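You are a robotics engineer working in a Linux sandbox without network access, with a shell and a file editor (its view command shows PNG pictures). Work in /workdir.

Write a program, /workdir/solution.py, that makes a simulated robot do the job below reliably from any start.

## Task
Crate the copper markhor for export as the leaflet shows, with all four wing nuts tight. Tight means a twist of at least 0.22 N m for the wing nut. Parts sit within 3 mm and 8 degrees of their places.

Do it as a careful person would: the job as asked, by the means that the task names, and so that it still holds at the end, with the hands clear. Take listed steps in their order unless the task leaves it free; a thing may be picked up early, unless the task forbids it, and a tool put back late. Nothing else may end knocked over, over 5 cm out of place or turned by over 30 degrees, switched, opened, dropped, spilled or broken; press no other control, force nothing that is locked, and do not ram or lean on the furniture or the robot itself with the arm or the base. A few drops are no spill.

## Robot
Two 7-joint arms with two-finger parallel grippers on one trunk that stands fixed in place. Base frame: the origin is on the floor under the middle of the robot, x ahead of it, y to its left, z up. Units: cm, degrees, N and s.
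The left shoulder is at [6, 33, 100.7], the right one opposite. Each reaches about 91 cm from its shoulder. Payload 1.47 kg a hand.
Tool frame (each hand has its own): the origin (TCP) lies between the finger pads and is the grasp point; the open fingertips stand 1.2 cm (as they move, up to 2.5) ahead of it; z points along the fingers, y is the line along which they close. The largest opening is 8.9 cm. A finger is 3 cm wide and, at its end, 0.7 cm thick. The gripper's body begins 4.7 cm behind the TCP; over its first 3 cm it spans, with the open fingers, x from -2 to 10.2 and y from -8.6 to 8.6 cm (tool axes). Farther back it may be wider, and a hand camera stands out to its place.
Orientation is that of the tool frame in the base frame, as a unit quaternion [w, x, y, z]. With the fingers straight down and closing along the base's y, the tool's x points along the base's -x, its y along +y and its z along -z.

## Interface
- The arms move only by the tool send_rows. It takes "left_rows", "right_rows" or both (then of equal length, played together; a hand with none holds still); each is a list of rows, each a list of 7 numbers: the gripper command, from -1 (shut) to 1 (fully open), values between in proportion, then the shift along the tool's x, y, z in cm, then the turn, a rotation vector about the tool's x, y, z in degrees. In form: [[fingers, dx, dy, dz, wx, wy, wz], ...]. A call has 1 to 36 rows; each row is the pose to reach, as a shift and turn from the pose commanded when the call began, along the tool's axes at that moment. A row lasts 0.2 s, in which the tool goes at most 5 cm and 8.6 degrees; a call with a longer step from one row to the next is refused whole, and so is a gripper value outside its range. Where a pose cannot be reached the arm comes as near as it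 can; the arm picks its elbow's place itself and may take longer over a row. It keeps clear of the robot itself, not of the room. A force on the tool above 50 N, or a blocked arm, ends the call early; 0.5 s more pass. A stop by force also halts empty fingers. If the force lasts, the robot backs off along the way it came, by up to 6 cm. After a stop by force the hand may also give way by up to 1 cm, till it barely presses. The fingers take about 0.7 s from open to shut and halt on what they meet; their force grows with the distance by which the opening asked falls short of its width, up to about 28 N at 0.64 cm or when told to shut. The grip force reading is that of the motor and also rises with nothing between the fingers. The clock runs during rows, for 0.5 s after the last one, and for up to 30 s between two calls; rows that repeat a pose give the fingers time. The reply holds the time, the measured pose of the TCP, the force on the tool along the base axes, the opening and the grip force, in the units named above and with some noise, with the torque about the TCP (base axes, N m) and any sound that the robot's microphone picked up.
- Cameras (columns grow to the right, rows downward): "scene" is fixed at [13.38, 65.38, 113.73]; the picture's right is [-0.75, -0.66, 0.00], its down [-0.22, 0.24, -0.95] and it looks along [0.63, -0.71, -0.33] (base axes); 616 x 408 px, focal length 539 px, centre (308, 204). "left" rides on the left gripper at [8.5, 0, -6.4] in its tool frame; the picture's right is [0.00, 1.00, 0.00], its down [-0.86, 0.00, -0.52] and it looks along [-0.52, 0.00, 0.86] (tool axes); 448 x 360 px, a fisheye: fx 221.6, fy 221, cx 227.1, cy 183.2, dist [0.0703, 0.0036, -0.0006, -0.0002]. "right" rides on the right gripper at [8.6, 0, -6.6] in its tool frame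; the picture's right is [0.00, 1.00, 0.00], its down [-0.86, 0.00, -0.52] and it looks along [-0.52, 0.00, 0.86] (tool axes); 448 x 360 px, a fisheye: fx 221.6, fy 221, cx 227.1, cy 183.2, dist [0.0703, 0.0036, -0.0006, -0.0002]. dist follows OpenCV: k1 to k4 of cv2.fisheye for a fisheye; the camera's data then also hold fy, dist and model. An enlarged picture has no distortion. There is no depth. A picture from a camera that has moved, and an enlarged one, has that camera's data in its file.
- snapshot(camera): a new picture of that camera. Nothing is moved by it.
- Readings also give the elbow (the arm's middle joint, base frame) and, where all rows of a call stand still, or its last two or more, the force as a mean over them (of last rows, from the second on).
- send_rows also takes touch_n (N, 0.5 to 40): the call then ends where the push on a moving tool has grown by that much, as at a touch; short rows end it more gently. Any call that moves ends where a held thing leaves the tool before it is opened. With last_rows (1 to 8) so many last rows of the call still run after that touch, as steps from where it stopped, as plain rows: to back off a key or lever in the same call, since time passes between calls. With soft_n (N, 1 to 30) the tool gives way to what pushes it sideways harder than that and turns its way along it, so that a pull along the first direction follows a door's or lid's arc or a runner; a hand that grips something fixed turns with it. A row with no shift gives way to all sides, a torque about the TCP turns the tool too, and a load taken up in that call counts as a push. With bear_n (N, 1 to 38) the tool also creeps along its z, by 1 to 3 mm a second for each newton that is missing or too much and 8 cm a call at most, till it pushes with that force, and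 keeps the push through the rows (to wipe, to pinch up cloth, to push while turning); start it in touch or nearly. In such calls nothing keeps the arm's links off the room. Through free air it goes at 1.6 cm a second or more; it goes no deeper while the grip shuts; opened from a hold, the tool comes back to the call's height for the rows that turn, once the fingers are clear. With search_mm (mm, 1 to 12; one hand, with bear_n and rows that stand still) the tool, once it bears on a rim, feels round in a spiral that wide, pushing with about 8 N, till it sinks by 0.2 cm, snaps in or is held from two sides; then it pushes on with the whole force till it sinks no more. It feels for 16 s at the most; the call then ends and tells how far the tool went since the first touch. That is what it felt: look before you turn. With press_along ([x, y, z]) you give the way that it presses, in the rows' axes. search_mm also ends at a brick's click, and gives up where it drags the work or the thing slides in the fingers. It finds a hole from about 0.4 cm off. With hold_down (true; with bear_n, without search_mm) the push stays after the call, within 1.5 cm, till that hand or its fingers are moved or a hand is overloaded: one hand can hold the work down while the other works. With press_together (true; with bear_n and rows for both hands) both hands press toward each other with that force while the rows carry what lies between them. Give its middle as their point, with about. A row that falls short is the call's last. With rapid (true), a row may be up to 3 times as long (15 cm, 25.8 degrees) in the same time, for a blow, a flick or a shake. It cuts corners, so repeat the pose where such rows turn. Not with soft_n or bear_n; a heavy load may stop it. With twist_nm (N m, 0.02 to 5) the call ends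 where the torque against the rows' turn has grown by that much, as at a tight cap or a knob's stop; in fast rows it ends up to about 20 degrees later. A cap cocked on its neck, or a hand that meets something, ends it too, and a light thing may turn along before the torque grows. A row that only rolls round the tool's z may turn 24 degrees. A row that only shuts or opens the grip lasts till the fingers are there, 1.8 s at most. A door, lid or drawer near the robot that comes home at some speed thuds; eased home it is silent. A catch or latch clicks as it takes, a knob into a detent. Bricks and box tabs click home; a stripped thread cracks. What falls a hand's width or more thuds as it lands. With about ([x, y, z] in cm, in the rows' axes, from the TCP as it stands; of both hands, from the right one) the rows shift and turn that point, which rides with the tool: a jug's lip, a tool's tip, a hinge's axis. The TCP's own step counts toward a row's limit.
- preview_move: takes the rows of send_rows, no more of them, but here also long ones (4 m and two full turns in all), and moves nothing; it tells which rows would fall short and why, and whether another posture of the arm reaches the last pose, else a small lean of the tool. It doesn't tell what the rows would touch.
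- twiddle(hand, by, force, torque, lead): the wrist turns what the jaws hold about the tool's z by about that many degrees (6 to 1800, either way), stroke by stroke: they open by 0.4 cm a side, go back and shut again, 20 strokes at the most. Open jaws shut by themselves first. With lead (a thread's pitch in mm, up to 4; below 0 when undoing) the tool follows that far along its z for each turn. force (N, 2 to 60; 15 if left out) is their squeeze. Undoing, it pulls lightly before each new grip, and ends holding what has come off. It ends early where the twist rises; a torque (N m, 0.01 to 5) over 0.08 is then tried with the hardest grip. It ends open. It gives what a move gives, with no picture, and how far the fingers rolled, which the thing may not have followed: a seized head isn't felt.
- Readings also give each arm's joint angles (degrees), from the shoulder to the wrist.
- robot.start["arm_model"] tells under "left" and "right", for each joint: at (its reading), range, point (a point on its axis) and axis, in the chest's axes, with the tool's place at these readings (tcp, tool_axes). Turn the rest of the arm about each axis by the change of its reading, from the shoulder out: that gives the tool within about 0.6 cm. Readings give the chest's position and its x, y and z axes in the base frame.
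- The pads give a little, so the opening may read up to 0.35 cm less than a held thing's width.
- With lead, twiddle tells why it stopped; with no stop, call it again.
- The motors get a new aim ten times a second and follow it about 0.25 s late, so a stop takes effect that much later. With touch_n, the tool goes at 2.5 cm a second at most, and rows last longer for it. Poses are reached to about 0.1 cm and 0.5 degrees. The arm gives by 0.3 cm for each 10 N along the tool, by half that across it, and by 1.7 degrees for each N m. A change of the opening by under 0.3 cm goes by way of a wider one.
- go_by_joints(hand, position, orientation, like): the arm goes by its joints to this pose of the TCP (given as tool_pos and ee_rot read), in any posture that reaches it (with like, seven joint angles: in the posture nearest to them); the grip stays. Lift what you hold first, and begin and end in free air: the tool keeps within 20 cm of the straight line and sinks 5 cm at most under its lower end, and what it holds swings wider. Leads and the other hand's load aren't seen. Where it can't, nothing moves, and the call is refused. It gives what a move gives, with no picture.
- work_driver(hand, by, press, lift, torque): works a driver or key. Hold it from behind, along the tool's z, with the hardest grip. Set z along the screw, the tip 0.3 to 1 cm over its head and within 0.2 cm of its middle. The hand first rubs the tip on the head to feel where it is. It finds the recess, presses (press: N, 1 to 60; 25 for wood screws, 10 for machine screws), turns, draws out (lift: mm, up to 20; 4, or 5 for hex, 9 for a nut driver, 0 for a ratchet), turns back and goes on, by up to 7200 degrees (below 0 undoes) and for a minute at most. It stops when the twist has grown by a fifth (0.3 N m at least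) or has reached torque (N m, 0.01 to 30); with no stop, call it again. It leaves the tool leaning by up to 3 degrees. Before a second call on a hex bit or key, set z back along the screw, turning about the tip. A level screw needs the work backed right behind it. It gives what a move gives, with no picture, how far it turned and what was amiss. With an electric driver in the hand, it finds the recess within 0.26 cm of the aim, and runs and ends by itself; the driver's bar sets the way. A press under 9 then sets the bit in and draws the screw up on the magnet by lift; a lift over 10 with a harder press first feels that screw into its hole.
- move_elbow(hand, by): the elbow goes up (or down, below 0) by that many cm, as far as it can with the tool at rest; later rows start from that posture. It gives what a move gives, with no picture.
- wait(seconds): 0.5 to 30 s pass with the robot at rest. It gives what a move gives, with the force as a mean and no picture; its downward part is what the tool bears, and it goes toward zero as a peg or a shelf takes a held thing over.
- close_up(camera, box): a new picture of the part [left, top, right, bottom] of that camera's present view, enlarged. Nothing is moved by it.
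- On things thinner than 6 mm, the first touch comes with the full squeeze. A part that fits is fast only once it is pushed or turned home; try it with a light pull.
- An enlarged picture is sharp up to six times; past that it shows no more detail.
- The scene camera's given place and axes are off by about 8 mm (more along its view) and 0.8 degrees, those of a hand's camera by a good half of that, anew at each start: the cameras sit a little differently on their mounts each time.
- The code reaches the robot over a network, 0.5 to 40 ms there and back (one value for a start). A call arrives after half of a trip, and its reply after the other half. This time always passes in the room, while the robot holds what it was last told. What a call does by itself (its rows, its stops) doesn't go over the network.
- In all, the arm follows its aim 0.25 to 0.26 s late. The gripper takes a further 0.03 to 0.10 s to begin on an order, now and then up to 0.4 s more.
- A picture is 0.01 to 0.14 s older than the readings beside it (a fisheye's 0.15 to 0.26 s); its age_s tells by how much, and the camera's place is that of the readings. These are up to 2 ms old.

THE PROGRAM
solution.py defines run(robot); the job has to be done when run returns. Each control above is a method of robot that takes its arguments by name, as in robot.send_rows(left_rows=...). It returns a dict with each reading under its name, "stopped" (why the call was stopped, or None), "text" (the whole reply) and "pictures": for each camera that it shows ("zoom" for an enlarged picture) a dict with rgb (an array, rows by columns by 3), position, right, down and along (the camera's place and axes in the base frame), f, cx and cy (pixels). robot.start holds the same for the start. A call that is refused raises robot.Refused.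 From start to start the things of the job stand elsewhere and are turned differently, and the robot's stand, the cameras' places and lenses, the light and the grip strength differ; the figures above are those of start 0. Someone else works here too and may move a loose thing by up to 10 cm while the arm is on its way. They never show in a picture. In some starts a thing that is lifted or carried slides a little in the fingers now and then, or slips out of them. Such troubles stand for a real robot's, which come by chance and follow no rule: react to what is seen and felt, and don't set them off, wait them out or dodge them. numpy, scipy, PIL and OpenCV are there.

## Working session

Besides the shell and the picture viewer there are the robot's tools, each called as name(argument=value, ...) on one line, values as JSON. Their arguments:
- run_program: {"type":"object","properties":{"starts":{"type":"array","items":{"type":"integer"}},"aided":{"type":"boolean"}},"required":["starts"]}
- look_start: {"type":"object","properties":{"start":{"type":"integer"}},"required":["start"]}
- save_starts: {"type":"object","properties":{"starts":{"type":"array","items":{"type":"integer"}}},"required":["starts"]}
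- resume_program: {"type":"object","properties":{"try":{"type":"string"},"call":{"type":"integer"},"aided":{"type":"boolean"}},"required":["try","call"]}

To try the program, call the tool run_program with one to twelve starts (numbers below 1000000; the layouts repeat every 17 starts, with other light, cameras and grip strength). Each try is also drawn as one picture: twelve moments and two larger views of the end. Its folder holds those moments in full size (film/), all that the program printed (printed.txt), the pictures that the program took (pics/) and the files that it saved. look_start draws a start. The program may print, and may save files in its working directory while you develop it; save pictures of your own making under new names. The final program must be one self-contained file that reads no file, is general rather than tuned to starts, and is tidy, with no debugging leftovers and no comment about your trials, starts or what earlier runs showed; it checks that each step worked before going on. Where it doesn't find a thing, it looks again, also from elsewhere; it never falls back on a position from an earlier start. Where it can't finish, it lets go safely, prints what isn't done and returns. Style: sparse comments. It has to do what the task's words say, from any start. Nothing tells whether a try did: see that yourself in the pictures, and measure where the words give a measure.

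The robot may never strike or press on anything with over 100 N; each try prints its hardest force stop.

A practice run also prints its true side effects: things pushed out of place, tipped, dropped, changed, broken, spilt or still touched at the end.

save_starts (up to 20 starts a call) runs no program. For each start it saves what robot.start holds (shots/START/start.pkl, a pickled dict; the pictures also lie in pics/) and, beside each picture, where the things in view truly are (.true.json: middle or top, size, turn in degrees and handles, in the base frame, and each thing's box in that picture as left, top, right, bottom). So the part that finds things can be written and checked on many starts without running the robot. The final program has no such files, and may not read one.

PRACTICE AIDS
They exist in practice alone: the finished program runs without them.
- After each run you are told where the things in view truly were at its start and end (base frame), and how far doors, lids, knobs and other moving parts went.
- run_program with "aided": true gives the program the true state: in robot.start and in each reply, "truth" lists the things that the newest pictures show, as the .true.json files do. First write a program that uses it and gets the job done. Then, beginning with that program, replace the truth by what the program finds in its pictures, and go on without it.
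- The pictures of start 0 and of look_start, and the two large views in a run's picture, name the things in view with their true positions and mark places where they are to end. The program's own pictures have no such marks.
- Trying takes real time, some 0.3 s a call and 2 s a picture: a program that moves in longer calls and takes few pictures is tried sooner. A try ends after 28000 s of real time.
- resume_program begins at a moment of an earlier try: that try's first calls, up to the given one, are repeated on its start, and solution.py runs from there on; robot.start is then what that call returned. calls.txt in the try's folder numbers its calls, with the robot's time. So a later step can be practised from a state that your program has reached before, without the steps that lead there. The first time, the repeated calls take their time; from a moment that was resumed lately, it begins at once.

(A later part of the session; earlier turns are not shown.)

```bash
cd /workdir && ls && wc -l src/*.py && cat build.sh && cat src/a_geom.py src/b_parts.py
```

```text
__pycache__
build.sh
dev0.py
dv.py
m_base.py
m_cal.py
m_carve.py
m_limbs.py
m_mark.py
m_parts.py
mont.py
pics
rep.sh
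runs
shots
solution.py
src
start0
t_find.py
t_lid.py
t_nut.py
t_reach.py
t_z.py
tmp
tx.py
vis0.py
  172 src/a_geom.py
   83 src/b_parts.py
  137 src/c_vision.py
   89 src/d_find.py
  204 src/e_arm.py
  322 src/f_bench.py
  210 src/g_job.py
   16 src/x_survey.py
   52 src/z_dev.py
 1285 total
#!/bin/bash
# dev build: ./build.sh 'python body of run'
cd /workdir
cat src/[a-h]_*.py src/z_dev.py > solution.py
echo "def run(robot):" >> solution.py
echo "$1" | sed 's/^/    /' >> solution.py
python3 -m py_compile solution.py
"""Crates the markhor: foam bed, markhor, posts, two tiers of slats, lid, wing nuts.

Lengths are in cm, angles in degrees; poses are 4x4 matrices in the base frame.
"""
import copy
import itertools

import cv2
import numpy as np
from scipy.spatial.transform import Rotation


class Trouble(Exception):
    """A step did not work."""


# ---------------------------------------------------------------- geometry

def pose(at=(0, 0, 0), turn=(0, 0, 0)):
    T = np.eye(4)
    T[:3, :3] = Rotation.from_rotvec(np.radians(turn)).as_matrix()
    T[:3, 3] = at
    return T


def flat(x=0, y=0, z=0, yaw=0):
    return pose((x, y, z), (0, 0, yaw))


def pointing(azimuth, tilt=0, lean=0):
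    """Fingers down, camera toward the azimuth; tilted toward the camera and leant along the jaws."""
    return flat(yaw=azimuth) @ pose(turn=(0, -tilt, 0)) @ pose(turn=(180 + lean, 0, 0))


def inverse(T):
    return np.linalg.inv(T)


def apply(T, points):
    return np.asarray(points, float) @ T[:3, :3].T + T[:3, 3]


def moved(T, by):
    return pose(by) @ T


def lifted(T, dz):
    return moved(T, (0, 0, dz))


def turn_of(T):
    return np.degrees(Rotation.from_matrix(T[:3, :3]).as_rotvec())


def yaw_of(T):
    return np.degrees(np.arctan2(T[1, 0], T[0, 0]))


def tilt_of(T):
    return np.degrees(np.arccos(np.clip(T[2, 2], -1, 1)))


def wrap(angle, period=360):
    return (angle + period / 2) % period - period / 2


def sine(angle):
    return np.sin(np.radians(angle))


def norm(v):
    return np.linalg.norm(v, axis=-1)


def unit(v):
    return v / np.maximum(norm(v), 1e-12)[..., None]


def apart(A, B):
    return norm(A[:3, 3] - B[:3, 3])


def as_boxes(rows):
    return np.sort(np.array(rows, float).reshape(-1, 3, 2), axis=2)


def depth_in(points, boxes):
    """How deep each point lies in the boxes; negative outside."""
    if not len(boxes):
        return np.full(len(points), -99.0)
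    out = np.maximum(boxes[None, :, :, 0] - points[:, None], points[:, None] - boxes[None, :, :, 1])
    return -(norm(np.maximum(out, 0)) + np.minimum(out.max(2), 0)).min(1)


def hidden(points, eye, boxes):
    if not len(boxes):
        return np.zeros(len(points), bool)
    way = eye - points
    way = np.where(abs(way) < 1e-9, 1e-9, way)[:, None]
    a = (boxes[None, :, :, 0] - points[:, None]) / way
    b = (boxes[None, :, :, 1] - points[:, None]) / way
    enter, leave = np.minimum(a, b).max(2), np.maximum(a, b).min(2)
    return ((leave > enter) & (leave > 0) & (enter < 1)).any(1)


def along(a, b, step):
    a, b = np.array(a, float), np.array(b, float)
    n = max(1, int(norm(b[:3] - a[:3]) / step))
    return a + (b - a) * ((np.arange(n) + 0.5) / n)[:, None]


class Shape:
    """A part as boxes, level rings (x, y, z, radius), lines and round limbs (two such rings)."""

    def __init__(self, boxes=(), rings=(), lines=(), limbs=(), cover=(), step=0.3, period=180, height=0, tint=None):
        """It looks the same when turned by the period and, if it has a height, when upside down."""
        self.period, self.tint = period, tint
        flips = [np.eye(4)] + [pose((0, 0, height), (180, 0, 0))] * bool(height)
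        self.turns = [flip @ flat(yaw=yaw) for flip in flips for yaw in range(0, 360, period)]
        self.boxes = as_boxes(list(boxes) + list(cover))
        rows = [row for box in as_boxes(boxes) for row in self.box_edges(box, step)]
        for x, y, z, r in rings:
            for a in np.linspace(0, 2 * np.pi, 16, endpoint=False):
                rows.append([x + r * np.cos(a), y + r * np.sin(a), z, -np.sin(a), np.cos(a), 0, 0, 0, 0.02])
        for a, b in lines:
            rows += [[*p, *unit(np.subtract(b, a)), 0, 0, 0.02] for p in along(a, b, step)]
        self.edges = np.array(rows).reshape(-1, 9)
        self.balls = np.array([[*p, *unit(np.subtract(b, a)[:3]), k] for k, (a, b) in enumerate(limbs)
                               for p in along(a, b, step)]).reshape(-1, 8)
        self.finish()

    def finish(self):
        self.hull = np.r_[np.c_[self.edges[::2, :3], np.zeros(len(self.edges[::2]))], self.balls[:, :4]]
        body = np.r_[self.edges[:, :3], self.balls[:, :3]]
        self.bounds = np.array([body.min(0), body.max(0)])
        self.corners = np.array(list(itertools.product(*self.bounds.T)))

    def joined(self, other, T, seen=True):
        """With another shape added, at a pose that is square to the axes; unless seen it only hides."""
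        whole = copy.copy(self)
        corners = apply(T, other.boxes.transpose(0, 2, 1)).transpose(0, 2, 1)
        whole.boxes = np.r_[self.boxes, np.sort(corners, axis=2)]
        if seen:
            edges = other.edges.reshape(-1, 3, 3) @ T[:3, :3].T
            edges[:, 0] += T[:3, 3]
            whole.edges = np.r_[self.edges, edges.reshape(-1, 9)]
        whole.finish()
        return whole

    def box_edges(self, box, step):
        axes = np.eye(3)
        for i, j, k in (0, 1, 2), (1, 2, 0), (2, 0, 1):
            for sj, sk in itertools.product((0, 1), repeat=2):
                base = axes[j] * box[j, sj] + axes[k] * box[k, sk]
                points = along(base + axes[i] * box[i, 0], base + axes[i] * box[i, 1], step)
                u, v = 0.02 * axes[j] * (2 * sj - 1), 0.02 * axes[k] * (2 * sk - 1)
                sharp = np.all([depth_in(points + d, self.boxes) < 0 for d in (u - v, v - u, u + v)], 0)
                yield from ([*p, *axes[i], *(u + v)] for p in points[sharp])

    def outline(self, eye):
        """Points and directions of the edges seen from the eye."""
        edges = self.edges[~hidden(self.edges[:, :3] + self.edges[:, 6:], eye, self.boxes), :6]
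        if len(self.balls):
            centre, radius, axis, limb = np.split(self.balls, [3, 4, 7], axis=1)
            side = radius * unit(np.cross(eye - centre, axis))
            rim, axis, limb = np.r_[centre + side, centre - side], np.r_[axis, -axis], np.r_[limb, limb]
            off = norm(np.cross(centre[None] - rim[:, None], unit(eye - rim)[:, None]))
            covered = ((off < radius.T - 0.02) & (limb != limb[:len(centre)].T)).any(1)
            edges = np.r_[edges, np.c_[rim, axis][~covered & ~hidden(rim, eye, self.boxes)]]
        return edges[:, :3], edges[:, 3:]


# ---------------------------------------------------------------- the kit

ROD_X, ROD_Y, ROD_TOP = 6.35, 9.34, 11.73
FLOOR, RIM, TIER = 2.2, 2.8, 3.7
LID_SEAT, LID_THICK = FLOOR + 2 * TIER, 0.75
SIGNS = (-1, 1)
CORNERS = [(i * ROD_X, j * ROD_Y) for i in SIGNS for j in SIGNS]


def copper(rgb):
    red = (rgb[..., 0] - rgb[..., 1]) / (rgb[..., 0] + rgb[..., 1] + 20)
    return np.clip(np.maximum((red - 0.02) / 0.18, (rgb[..., 0] + rgb[..., 2] - 370) / 40), 0, 1)


def slat_shape(half):
    tabs = [[i * half, i * (half - 1.54), -0.29, 0.29, 0, TIER] for i in SIGNS]
    return Shape([[-half, half, -0.29, 0.29, 0.52, TIER - 0.52], *tabs], height=TIER)


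def pallet_shape():
    a, b, wall = 8.19, 11.17, 0.47
    rim = [box for i in SIGNS for box in ([i * a, i * (a - wall), -b, b, FLOOR, RIM],
                                          [-a, a, i * b, i * (b - wall), FLOOR, RIM])]
    return Shape(rim, rings=[(x, y, ROD_TOP, 0.19) for x, y in CORNERS],
                 limbs=[((x, y, 3, 0.29), (x, y, ROD_TOP - 0.3, 0.29)) for x, y in CORNERS],
                 cover=[[-a, a, -b, b, 0, FLOOR]], step=0.5)


def markhor_shape():
    chains = [
        [(-2.41, 2.38, 0, 1.26), (-0.45, 2.65, -0.12, 1.13), (0.92, 2.45, -0.11, 1.32)],
        [(1.56, 1.32, 0.09, 0.75), (2.04, 0.33, 0, 0.64), (2.32, -0.59, -0.06, 0.65)],
        [(2.29, -0.78, -0.08, 0.78), (2.97, -0.72, -0.22, 0.59), (3.88, -0.47, -0.2, 0.31)],
        [(2.41, 3.21, -0.19, 0.39), (2.8, 2.16, -0.25, 0.45), (3.0, 1.17, -0.23, 0.54), (3.09, 0.19, -0.2, 0.52)],
        [(2.0, 2.7, -0.1, 0.6), (2.3, 1.5, -0.1, 0.7), (2.6, 0.3, -0.1, 0.6)],
        [(-2.59, 3.0, -0.04, 0.69), (-2.93, 2.11, -0.04, 0.73)],
        [(-3.39, 1.79, 0.09, 0.31), (-4.14, 1.1, 0.11, 0.1)],
        [(1.25, 3.61, 0.58, 0.46), (1.04, 5.43, 0.57, 0.23), (0.78, 6.72, 0.56, 0.19), (0.99, 7.44, 0.52, 0.21)],
        [(1.6, 3.61, -0.89, 0.43), (2.17, 5.44, -1.08, 0.23), (2.16, 6.85, -1.12, 0.19), (2.34, 7.45, -1.05, 0.2)],
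        [(-2.03, 3.47, 0.69, 0.67), (-1.92, 4.17, 0.72, 0.47), (-2.67, 5.36, 0.75, 0.22), (-2.16, 7.45, 0.68, 0.19)],
        [(-2.42, 3.31, -0.72, 0.57), (-2.49, 4.21, -0.74, 0.43), (-3.49, 5.25, -0.74, 0.23), (-3.0, 7.39, -0.85, 0.2)],
        [(2.16, -1.67, 0.16, 0.24), (1.71, -4.13, 1.15, 0.24), (1.0, -7.03, 2.72, 0.05)],
        [(2.2, -1.61, -0.34, 0.25), (1.57, -4.05, -1.18, 0.22), (0.8, -7.15, -2.51, 0.07)]]
    return Shape(limbs=[pair for chain in chains for pair in zip(chain, chain[1:])],
                 step=0.25, period=360, tint=copper)


def nut_shape():
    wings = [((i * a, j * 0.13, za), (i * b, j * 0.13, zb)) for i in SIGNS for j in SIGNS
             for a, za, b, zb in ((0.75, 0.95, 1.2, 1.7), (1.15, 1.76, 1.6, 1.76))]
    return Shape(rings=[(0, 0, 0.86, 0.62), (0, 0, 0.86, 0.4)], lines=wings, step=0.1,
                 cover=[[-0.45, 0.45, -0.45, 0.45, 0, 0.8], *[[i * 0.9, i * 1.6, -0.1, 0.1, 0.7, 1.2] for i in SIGNS]])


SHAPES = {
    "pallet": pallet_shape(),
    "foam": Shape([[-5.37, 5.37, -2.78, 2.78, 0, 1.95],
                   *[[i * 5.37, i * 4.73, -2.78, 2.78, 0, 3.26] for i in SIGNS]]),
    "markhor": markhor_shape(),
    "post": Shape([[-0.68, 0.68, -0.68, 0.68, 0, 7.4],
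                   *[[i * 0.38, i * 1.28, j * 0.38, j * 1.28, 0, 7.4] for i in SIGNS for j in SIGNS]],
                  rings=[(0, 0, 7.4, 0.36), (0, 0, -0.03, 0.36)], step=0.25, period=90, height=7.4),
    "long slat": slat_shape(8.6),
    "short slat": slat_shape(5.6),
    "lid": Shape([[-10.66, 10.66, -7.67, 7.67, 0, LID_THICK], [-5.3, 5.3, -1.36, 1.36, 0, 2.3]],
                 rings=[(y, x, LID_THICK, 0.37) for x, y in CORNERS], step=0.5),
    "wing nut": nut_shape(),
}


class Thing:
    def __init__(self, kind, T):
        self.kind, self.pose = kind, T

    @property
    def shape(self):
        return SHAPES[self.kind]

    @property
    def middle(self):
        return apply(self.pose, self.shape.bounds.mean(0))
```

```bash
cd /workdir && cat src/c_vision.py src/d_find.py
```

```text
# ---------------------------------------------------------------- pictures

class View:
    """One picture. The camera's mounting error is kept apart, as it is learnt later."""

    def __init__(self, picture, camera, screens):
        self.camera, self.screens = camera, screens
        self.image = cv2.GaussianBlur(picture["rgb"].astype(np.float32), (0, 0), 0.8)
        self.given = camera_pose(picture)
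        self.focal = np.array([picture["f"], picture.get("fy", picture["f"])])
        self.centre = np.array([picture["cx"], picture["cy"]]) - 0.5
        self.dist = picture.get("dist")

    @property
    def pose(self):
        return self.given @ self.camera.error

    @property
    def eye(self):
        return self.pose[:3, 3]

    def pixels(self, points, place=None):
        C = apply(inverse(self.pose if place is None else place), points)
        if self.dist is None:
            return C[..., :2] / np.maximum(C[..., 2:], 1e-3) * self.focal + self.centre
        angle = np.arctan2(norm(C[..., :2]), C[..., 2])
        bent = angle * np.polyval([*self.dist[::-1], 1], angle ** 2)
        return unit(C[..., :2]) * bent[..., None] * self.focal + self.centre

    def shows(self, points, screens=(), border=4):
        uv = self.pixels(points)
        seen = ((uv > border) & (uv < np.array(self.image.shape[1::-1]) - 1 - border)).all(1)
        for boxes, T in [*self.screens, *screens]:
            back = inverse(T)
            seen[seen] = ~hidden(apply(back, points[seen]), apply(back, self.eye), boxes)
        return seen

    def sample(self, uv):
        uv = uv.astype(np.float32)
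        rgb = cv2.remap(self.image, uv[..., 0], uv[..., 1], cv2.INTER_LINEAR, borderMode=cv2.BORDER_REPLICATE)
        return rgb * self.camera.gain

    def match(self, shape, T, reach, screens):
        """Pairs the visible outline with the nearest clear colour steps across it."""
        local, ways = shape.outline(apply(inverse(T), self.eye))
        points = apply(T, local)
        uv = self.pixels(points)
        ways = (self.pixels(apply(T, local + 0.01 * ways)) - uv) / 0.01
        scale = self.focal[0] / norm(points - self.eye)
        keep = self.shows(points, screens) & (norm(ways) > 0.3 * scale)
        if keep.sum() < 3:
            return None
        local, uv, ways, scale = local[keep], uv[keep], unit(ways[keep]), scale[keep]
        normal = ways[:, ::-1] * [-1, 1]
        span = max(reach * np.median(scale), 2)
        steps = np.arange(-int(span) - 3, int(span) + 4)
        across = uv[:, None] + steps[:, None] * normal[:, None]
        profile = sum(self.sample(across + k * ways[:, None]) for k in (-2, 0, 2)) / 3
        if shape.tint:
            profile = 100 * shape.tint(profile)
            slope = np.maximum(profile[:, 2:] - profile[:, :-2], 0) / 2
        else:
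            slope = norm(profile[:, 2:] - profile[:, :-2]) / 2
        a, b, c = slope[:, :-2], slope[:, 1:-1], slope[:, 2:]
        offset = steps[2:-2] + 0.5 * (a - c) / np.minimum(a - 2 * b + c, -1e-6)
        peak = np.where((b >= a) & (b > c) & (abs(offset) < span), b, 0)
        expected = 0
        if reach > 0.2:
            expected, span = best_shift(b / (b + 12), uv, normal, span)[:, None], max(span / 4, 2)
        peak *= abs(offset - expected) < span
        best = np.arange(len(uv)), np.argmax(np.sqrt(peak) * np.exp(-((offset - expected) / span) ** 2), 1)
        weight = np.where(peak[best] > 2, np.minimum(peak[best] / 10, 1), 0)
        return local, uv + normal * np.where(weight > 0, offset[best], 0)[:, None], normal, scale, weight


def best_shift(strength, uv, normal, span):
    """The slide, turn and growth in the picture that lays most of the outline on edges, as offsets across it."""
    arm = uv - uv.mean(0)
    arm /= norm(arm).max()
    modes = np.c_[normal, (arm[:, ::-1] * [-1, 1] * normal).sum(1), (arm * normal).sum(1)]
    slides, turns = np.linspace(-span, span, 2 * min(int(span), 9) + 1), np.linspace(-0.6, 0.6, 7) * span
    motions = np.stack(np.meshgrid(slides, slides, turns, turns), -1).reshape(-1, 4).astype(np.float32)
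    strength = cv2.blur(strength, (int(span / 8) | 1, 1))
    middle = strength.shape[1] // 2
    some = np.arange(0, len(uv), len(uv) // 150 + 1)
    index = np.clip((motions @ modes[some].T.astype(np.float32) + (middle + 0.5)).astype(np.int32), 0, 2 * middle)
    votes = strength[some, index].mean(1) * (1 - 0.05 * (norm(motions) / span) ** 2)
    return modes @ motions[votes.argmax()]


def camera_pose(picture):
    U, _, V = np.linalg.svd(np.array([picture[k] for k in ("right", "down", "along")], float).T)
    T = pose(picture["position"])
    T[:3, :3] = U @ V
    return T


def fit(shape, T, views, slack, reach=0.5, screens=(), mount=(0,) * 6):
    """Lays the shape's edges on the pictures, from T on, within the slack (its own axes).

    Gives the pose and the share of the outline that was found. With mount, the slack of the
    camera's place, the camera's error is put right as well.
    """
    slack = np.r_[slack, mount].astype(float)
    free = np.flatnonzero(slack)
    x = np.zeros(12)
    camera = views[0].camera
    error = camera.error
    for span in [reach, *(r for r in (0.6, 0.3) if r < reach), 0.16, 0.12, 0.1]:
        pairs = [(v, v.match(shape, T @ pose(x[:3], x[3:6]), span, screens)) for v in views]
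        pairs = [(v, m) for v, m in pairs if m]
        weight = np.concatenate([m[4] for _, m in pairs] + [[]])
        if np.count_nonzero(weight) < 10:
            camera.error = error
            return T, 0.0

        def misses(x):
            camera.error = error @ pose(x[6:9], x[9:])
            now = T @ pose(x[:3], x[3:6])
            return np.concatenate([((v.pixels(apply(now, local)) - uv) * normal).sum(1) / scale
                                   for v, (local, uv, normal, scale, _) in pairs])

        start = misses(x)
        J = np.stack([(misses(x + 1e-3 * np.eye(12)[i]) - start) / 1e-3 for i in free], 1)
        step = np.zeros(len(free))
        for k in range(12):
            miss = start + J @ step
            spread = max(2.2 * np.median(abs(miss[weight > 0])), 0.025, 2 * span * 0.6 ** k)
            w = weight / (1 + (miss / spread) ** 2) ** 2 / 0.1 ** 2
            step = -np.linalg.solve(J.T @ (J * w[:, None]) + np.diag(slack[free] ** -2),
                                    J.T @ (w * start) + x[free] / slack[free] ** 2)
        x[free] += step
        miss = misses(x)
    close = np.maximum(0.07, 0.7 / np.concatenate([m[3] for _, m in pairs]))
    return T @ pose(x[:3], x[3:6]), np.mean((abs(miss) < close) & (weight > 0))


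def wood(rgb):
    return np.clip((rgb[..., 1] - rgb[..., 2]) / (rgb[..., 1] + rgb[..., 2] + 20) / 0.1, 0, 1)


def grey(rgb):
    return np.clip(2 - np.ptp(rgb, axis=-1) / (rgb.sum(-1) + 60) / 0.06, 0, 1)


class Chart:
    """Several views laid flat on level planes, where edges at that height coincide."""

    def __init__(self, views, middle, half, cell=0.15):
        self.views, self.cell, self.layers = views, cell, {}
        axes = [np.arange(m - h, m + h, cell) for m, h in zip(middle, half)]
        self.grid = np.stack(np.meshgrid(*axes, indexing="ij"), -1)

    def layer(self, z):
        """Edge strength in twelve directions, and each view's colours and coverage."""
        if z not in self.layers:
            size = self.grid.shape[1::-1]
            coarse = np.insert(cv2.resize(self.grid, None, fx=0.25, fy=0.25), 2, z, axis=2)
            edges, colours, seen = 0, [], []
            for view in self.views:
                shown = view.shows(coarse.reshape(-1, 3)).reshape(coarse.shape[:2])
                seen.append(cv2.resize(shown.astype(np.float32), size))
                colours.append(view.sample(cv2.resize(view.pixels(coarse), size)))
                gx, gy = (cv2.Sobel(np.log(colours[-1] + 25), -1, k, 1 - k) / 8 / self.cell for k in (0, 1))
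                xx, xy, yy = (gx * gx).sum(2), (gx * gy).sum(2), (gy * gy).sum(2)
                a = np.radians(np.arange(0, 180, 15, dtype=np.float32))[:, None, None]
                power = np.sin(a) ** 2 * xx - np.sin(2 * a) * xy + np.cos(a) ** 2 * yy
                edges = edges + seen[-1] * np.maximum(2 * power - xx - yy, 0) / (xx + yy + 0.6)
            self.layers[z] = edges / np.maximum(sum(seen), 1.3), colours, seen
        return self.layers[z]

    def colour(self, z, test):
        _, colours, seen = self.layer(z)
        return sum(test(c) * s for c, s in zip(colours, seen)) / np.maximum(sum(seen), 1)

    def gather(self, image, points):
        half = int(abs(points).max() / self.cell) + 1
        kernel = np.zeros((2 * half + 1,) * 2, np.float32)
        np.add.at(kernel, tuple(np.round(points / self.cell).astype(int).T + half), 1)
        return cv2.filter2D(image, -1, kernel, borderType=cv2.BORDER_CONSTANT)

    def scores(self, kind, rest, yaws):
        """For each yaw, a map of how well the kind's upper edges and colour fit there."""
        shape = SHAPES[kind]
        eye = apply(inverse(rest), rest[:3, 3] + [0, 0, 99])
        if shape.tint:
            body, rim = shape.balls[abs(shape.balls[:, 2]) < 1.2, :3], 1.25 * shape.outline(eye)[0]
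            red = self.colour(rest[2, 3], shape.tint)
            for yaw in yaws:
                yield sum(weight * self.gather(red, apply(flat(yaw=yaw) @ rest, points)[:, :2]) / len(points)
                          for weight, points in ((1, body), (-0.3, rim)))
            return
        edges = shape.edges[~hidden(shape.edges[:, :3] + shape.edges[:, 6:], eye, shape.boxes)]
        points, ways, out = apply(rest, edges[:, :3]), edges[:, 3:6] @ rest[:3, :3].T, edges[:, 6:] @ rest[:3, :3].T
        top = (out[:, 2] > -0.001) & (abs(ways[:, 2]) < 0.5) & (points[:, 2] < rest[2, 3] + 9)
        points, ways, out = points[top], ways[top], out[top]
        levels = np.round(points[:, 2] * 4) / 4
        main = levels == max(set(levels), key=list(levels).count)
        colour = self.colour(levels[main][0], grey if kind in ("foam", "wing nut") else wood)
        for yaw in yaws:
            turned, inner = (apply(flat(yaw=yaw), p)[:, :2] for p in (points, (points - 12 * out)[main]))
            bins = np.round((np.degrees(np.arctan2(ways[:, 1], ways[:, 0])) + yaw) / 15).astype(int) % 12
            score = sum(self.gather(self.layer(z)[0][b], turned[(levels == z) & (bins == b)])
                        for z, b in set(zip(levels, bins)))
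            yield score / len(points) * self.gather(colour, inner) / len(inner)

    def candidates(self, kind, rest, count):
        """The likeliest poses of the kind: the rest pose, turned about the upright and shifted."""
        shape = SHAPES[kind]
        extent = abs(apply(rest, shape.corners)[:, :2]).max(0)
        period = shape.period if tilt_of(rest) < 1 else 360
        yaws = np.linspace(0, period, int(period / min(170 * self.cell / norm(extent), 15)), endpoint=False)
        best, turn = np.zeros(self.grid.shape[:2], np.float32), np.zeros(self.grid.shape[:2])
        for yaw, score in zip(yaws, self.scores(kind, rest, yaws)):
            turn[score > best] = yaw
            best = np.maximum(best, score)
        found = []
        for _ in range(count):
            cell = np.unravel_index(best.argmax(), best.shape)
            T = flat(*self.grid[cell], 0, turn[cell])
            found.append((float(best[cell]), T @ rest))
            near = abs((self.grid - self.grid[cell]) @ T[:2, :2]) < np.maximum(extent, 0.9)
            best[near.all(2)] = 0
        return found
```

```bash
cd /workdir && cat src/e_arm.py src/z_dev.py
```

```text
# ---------------------------------------------------------------- the robot

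OPEN = 8.88
ARM_SPAN, WRIST_BACK, WRIST_ASIDE = 64.88, 24.7, 7.6


def fingertip(width):
    """How far the fingertips stand ahead of the TCP."""
    return 2.5 - 5.5 * (1 - np.sqrt(1 - ((width / 2 - 0.82) / 5.5) ** 2))


def gripper_boxes(width, margin=0.0):
    """The gripper in its tool frame, grown by the margin everywhere but between the pads."""
    w, tip = width / 2 + 1.3 * margin, fingertip(width)
    rows = [[-2.5, 2.5, -5.2, 5.2, -14, -4.7], [-3.7, 3.7, -4.8, 4.8, -24, -9], [-5.8, -3, -1.5, 1.5, -12, -7.5]]
    for i in SIGNS:
        rows += [[-1.5, 1.5, i * w, i * (w + 0.7), tip - 5, tip],
                 [-1.1, 1.1, i * w, i * (w + 1.35), tip - 5, tip - 1.3],
                 [-1.6, 1.6, i * w, i * (w + 1.6), tip - 7, tip - 3.9],
                 [-0.9, 0.9, i * w, i * (w + 3.2), tip - 7, tip - 4.7],
                 [-0.9, 0.9, i * w, i * (5.2 + 0.8 * w), tip - 9.5, tip - 5.7]]
    return as_boxes(rows) + [-margin, margin]


class Camera:
    def __init__(self, arm):
        self.arm, self.rig, self.name = arm, arm.rig, arm.side
        self.error, self.gain = np.eye(4), np.ones(3, np.float32)
        self.wide = View(self.rig.robot.start["pictures"][self.name], self, [])
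        self.mount = inverse(arm.pose) @ self.wide.given

    def take(self, points=None):
        """A picture, enlarged around the points."""
        box = None
        if points is not None:
            size = np.array(self.wide.image.shape[1::-1])
            uv = np.clip(self.wide.pixels(points, self.arm.pose @ self.mount @ self.error), 0, size)
            side = np.clip(np.ptp(uv, axis=0).max() + 16, 70, None)
            if side < 270:
                corner = np.clip((uv.min(0) + uv.max(0) - side) / 2, 0, size - side)
                box = [int(v) for v in (*corner, *(corner + side))]
        reply = self.rig.robot.close_up(camera=self.name, box=box) if box else self.rig.robot.snapshot(camera=self.name)
        screens = [(gripper_boxes(arm.width, 0.2), arm.pose) for arm in self.rig.arms.values()]
        view = View(reply["pictures"]["zoom" if box else self.name], self, screens)
        view.given = moved(view.given, self.arm.offset)
        return view


class Arm:
    def __init__(self, rig, side):
        self.rig, self.side, self.grip, self.offset = rig, side, 1.0, np.zeros(3)
        self.sign = 1 if side == "left" else -1
        self.model = rig.reading["arm_model"][side]
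        self.chest = pose(rig.reading["chest position"])
        self.chest[:3, :3] = np.array(rig.reading["chest axes"]).T
        self.shoulder = apply(self.chest, self.model["point"][1])
        self.camera = Camera(self)

    def read(self, name):
        return np.array(self.rig.reading[f"{self.side}_{name}"], float)

    @property
    def pose(self):
        T = pose(self.read("tool_pos") + self.offset)
        T[:3, :3] = Rotation.from_quat(np.roll(self.read("ee_rot"), -1)).as_matrix()
        return T

    @property
    def width(self):
        return float(self.read("gripper_width"))

    def bearing(self, point):
        return np.degrees(np.arctan2(point[1] - self.shoulder[1], point[0] - self.shoulder[0]))

    def roll(self, T):
        return wrap(yaw_of(T) - self.bearing(T[:3, 3]))

    def spare(self, T):
        """How much reach is left at this pose of the tool."""
        way = T[:3, 3] - WRIST_BACK * T[:3, 2] - self.shoulder
        ahead = way @ T[:3, 2]
        return ARM_SPAN - np.hypot(ahead, norm(way - ahead * T[:3, 2]) - WRIST_ASIDE)

    def posture(self, goal):
        """Joint angles for the pose, with the elbow up and the arm untwisted."""
        M = self.model
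        goal = inverse(self.chest) @ goal
        facing = np.degrees(np.arctan2(goal[1, 3] - M["point"][1][1], goal[0, 3] - M["point"][1][0]))
        q = np.array([-self.sign * facing, 30, 0, 90, 0, 55, self.sign * wrap(yaw_of(goal) - facing)])
        for it in range(60):
            T, axes, points = np.eye(4), [], []
            for axis, point, angle in zip(unit(np.array(M["axis"])), np.array(M["point"]), q - M["at"]):
                axes.append(T[:3, :3] @ axis)
                points.append(apply(T, point))
                T = T @ pose(point, axis * angle) @ pose(-point)
            T = T @ pose(M["tcp"])
            T[:3, :3] = T[:3, :3] @ np.array(M["tool_axes"]).T
            miss = np.r_[goal[:3, 3] - T[:3, 3], 20 * np.radians(turn_of(goal @ inverse(T)))]
            J = np.r_[np.cross(axes, T[:3, 3] - np.array(points)).T, 20 * np.array(axes).T]
            K = J.T @ np.linalg.inv(J @ J.T + 0.5 * np.eye(6))
            untwist = -np.radians(q) * [0, 0, 0.3, 0, 0.1, 0, 0] * (it < 45)
            step = K @ miss + untwist - K @ J @ untwist
            q = q + np.degrees(step * min(1, 0.3 / max(abs(step).max(), 1e-9)))
        return q

    def reachable(self, T, spare=0.8):
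        while self.spare(T) < spare:
            T = moved(T, unit(self.shoulder - T[:3, 3]) * [0.3, 0.3, 0])
        return T

    def between(self, A, B, shifted, turned):
        """A pose on the way from A to B, rolled the way round that the wrist allows."""
        yaw = self.roll(B) - self.roll(A) + self.bearing(B[:3, 3]) - self.bearing(A[:3, 3])
        rest = turn_of(inverse(flat(yaw=yaw) @ A) @ B)
        T = flat(yaw=yaw * turned) @ A @ pose(turn=rest * turned)
        T[:3, 3] = A[:3, 3] + (B - A)[:3, 3] * shifted
        return T

    def send(self, rows, **options):
        stopped = self.rig.call("send_rows", **{f"{self.side}_rows": rows}, **options)
        if stopped and "left the tool" in stopped:
            raise Trouble(f"something slipped out of the {self.side} hand")
        return stopped

    def follow(self, way, speed=4.0, still=0, **options):
        """Moves through poses that lie close together, with a soft start and end; tells if it was stopped."""
        way = [self.pose, *way]
        steps = [inverse(A) @ B for A, B in zip(way, way[1:])]
        effort = np.cumsum([0] + [max(norm(S[:3, 3]), norm(turn_of(S)) / 2) / speed + 1e-6 for S in steps])
        calls = int(effort[-1] / min(22, 80 / speed)) + 1
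        count = int(1.5 * effort[-1] / calls) + 1
        t = np.arange(1, count + 1) / count
        for call in range(calls):
            back, rows = inverse(self.pose), []
            for at in np.interp((call + t * t * (3 - 2 * t)) / calls * effort[-1], effort, range(len(way))):
                k = min(int(at), len(steps) - 1)
                S = back @ way[k] @ pose(steps[k][:3, 3] * (at - k), turn_of(steps[k]) * (at - k))
                rows.append([self.grip, *S[:3, 3].tolist(), *turn_of(S).tolist()])
            if self.send(rows + rows[-1:] * still, **options):
                return True
        return False

    def go(self, goal, speed=4.0, **options):
        now = self.pose
        return self.follow([self.between(now, goal, s, s) for s in np.linspace(0.05, 1, 20)], speed, **options)

    def arrived(self, goal):
        if apart(self.pose, goal) > 1 or norm(turn_of(inverse(goal) @ self.pose)) > 4:
            raise Trouble(f"the {self.side} arm did not get where it was sent")

    def travel(self, goal, speed=4.0):
        self.go(goal, speed)
        self.arrived(goal)

    def push(self, goal, force):
        """Moves gently till something resists twice over; gives the distance that is left."""
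        way = unit((self.pose - goal)[:3, 3])
        for _ in range(6):
            before = self.pose
            if not self.go(goal, 2, touch_n=force) or apart(self.pose, before) < 0.6 or apart(self.pose, goal) < 0.6:
                break
        return (self.pose - goal)[:3, 3] @ way

    def swing(self, goal):
        """A move by the joints, through free air."""
        quat = np.roll(Rotation.from_matrix(goal[:3, :3]).as_quat(), 1)
        try:
            self.rig.call("go_by_joints", hand=self.side, position=goal[:3, 3].tolist(),
                          orientation=quat.tolist(), like=self.posture(goal).tolist())
        except self.rig.robot.Refused:
            self.go(goal)
        self.arrived(goal)

    def settle(self, goal, point=(0, 0, 0), within=0.04):
        """Small corrections till the point, which rides with the tool, is where the goal has it."""
        for _ in range(5):
            if norm((apply(self.pose, point) - apply(goal, point))[:2]) < within and apart(self.pose, goal) < 0.3:
                break
            self.go(goal, 1.5, still=1)

    def jaws(self, width):
        """Sets the opening; 0 grips."""
        self.grip = float(np.clip(2 * width / OPEN - 1, -1, 1))
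        self.send([[self.grip, 0, 0, 0, 0, 0, 0]])

    def viewpoint(self, point, distance, azimuth, tilt=31, lean=0):
        """The tool pose from which the hand's camera looks at the point."""
        T = pointing(azimuth, tilt, lean)
        return moved(T, np.array(point) - apply(T @ self.camera.mount, (0, 0, distance)))


class Rig:
    def __init__(self, robot):
        self.robot, self.reading = robot, robot.start
        self.arms = {side: Arm(self, side) for side in ("left", "right")}

    def call(self, name, **arguments):
        self.reading = getattr(self.robot, name)(**arguments)
        return self.reading["stopped"]

    def rest(self):
        self.call("wait", seconds=0.5)


# DEV
import pickle, time as _time, os
_SHOTS=[]; _T0=_time.time(); _N=[0]
def _fmt(a):
    if isinstance(a,np.ndarray) and a.shape==(4,4): return '<%.2f %.2f %.2f|%.1f %.1f %.1f>'%(*a[:3,3],*turn_of(a))
    if isinstance(a,np.ndarray): return '['+' '.join('%.2f'%v for v in a.ravel())+']'
    if isinstance(a,(float,np.floating)): return '%.2f'%a
    return str(a)[:150]
def note(*a):
    with open('notes.txt','a') as f: print(_N[0],*map(_fmt,a),file=f)
def show(view,kind,T,screens=()):
    im=np.clip(view.image*view.camera.gain,0,255).astype(np.uint8); S=SHAPES[kind] if isinstance(kind,str) else kind; kind=kind if isinstance(kind,str) else 'crate'
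    X=apply(T,S.outline(apply(inverse(T),view.eye))[0]); X=X[view.shows(X,screens)]
    for u in view.pixels(X): cv2.circle(im,tuple(int(v) for v in np.round(u*16)),11,(255,0,255),-1,cv2.LINE_AA,4)
    os.makedirs('show',exist_ok=True); cv2.imwrite('show/%04d_%s_%s.jpg'%(_N[0],kind.replace(' ',''),view.camera.name[0]),im[...,::-1])
_take=Camera.take
def _take2(self,points=None):
    v=_take(self,points); os.makedirs('views',exist_ok=True)
    pickle.dump(dict(P=_LAST[0],name=self.name,error=self.error,gain=self.gain,screens=v.screens,given=v.given),open('views/%04d.pkl'%_N[0],'wb')); return v
Camera.take=_take2
_LAST=[None]
class _Proxy:
    def __init__(s,r,start): s.r=r; s.start=start; s.Refused=r.Refused
    def __getattr__(s,name):
        def f(**k):
            r=getattr(s.r,name)(**k); _N[0]+=1
            if r.get('pictures'): _LAST[0]=list(r['pictures'].values())[0]
            if r.get('truth'): s.truth=r['truth']
            if 'out of reach' in r['text']: note('  ~ out of reach')
            if (r.get('stopped') and 'by as much as was asked' not in r['stopped']) or 'sound' in r['text'].lower() or 'heard' in r['text'].lower(): note('  ~',(r.get('stopped') or '').split(';')[0][11:],[l for l in r['text'].split('\n') if 'sound' in l.lower() or 'heard' in l.lower()])
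            with open('texts.txt','a') as g: print(_N[0],name,{a:b for a,b in k.items() if 'rows' not in a},r['text'].replace('\n',' | '),file=g)
            return r
        return f
def save_state(job):
    st={k:v for k,v in job.__dict__.items() if k not in('rig','left','right','loose','wanted','held')}
    st['loose']=[(t.kind,t.pose) for t in job.loose]
    pickle.dump(dict(job=st,cams={k:(a.camera.error,a.camera.gain,a.offset) for k,a in job.rig.arms.items()},grips={k:a.grip for k,a in job.rig.arms.items()},reading={k:v for k,v in job.rig.reading.items() if k!='pictures'}),open('state_%d.pkl'%_N[0],'wb'))
    note('== state saved; real %.0f s, clock %.0f'%(_time.time()-_T0,job.rig.reading['clock']))
def make_job(robot,resume=None):
    if not resume:
        pickle.dump(robot.start,open('start.pkl','wb')); return Job(_Proxy(robot,robot.start))
    d,n=resume; start=pickle.load(open(f'/workdir/runs/{d}/start.pkl','rb')); pickle.dump(start,open('start.pkl','wb'))
    S=pickle.load(open(f'/workdir/runs/{d}/state_{n}.pkl','rb')); job=Job(_Proxy(robot,start)); _N[0]=n
    job.__dict__.update(S['job']); job.loose=[Thing(*t) for t in job.loose]; job.rig.reading=S['reading']
    for k,(e,g,o) in S['cams'].items(): a=job.rig.arms[k]; a.camera.error,a.camera.gain,a.offset=e,g,o
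    for k,g in S['grips'].items(): job.rig.arms[k].grip=g
    return job
def dev(f):
    import traceback
    try: f()
    except Exception as t:
        note('FAILED',type(t).__name__,t); print('FAILED',t); open('trace.txt','w').write(traceback.format_exc())
```

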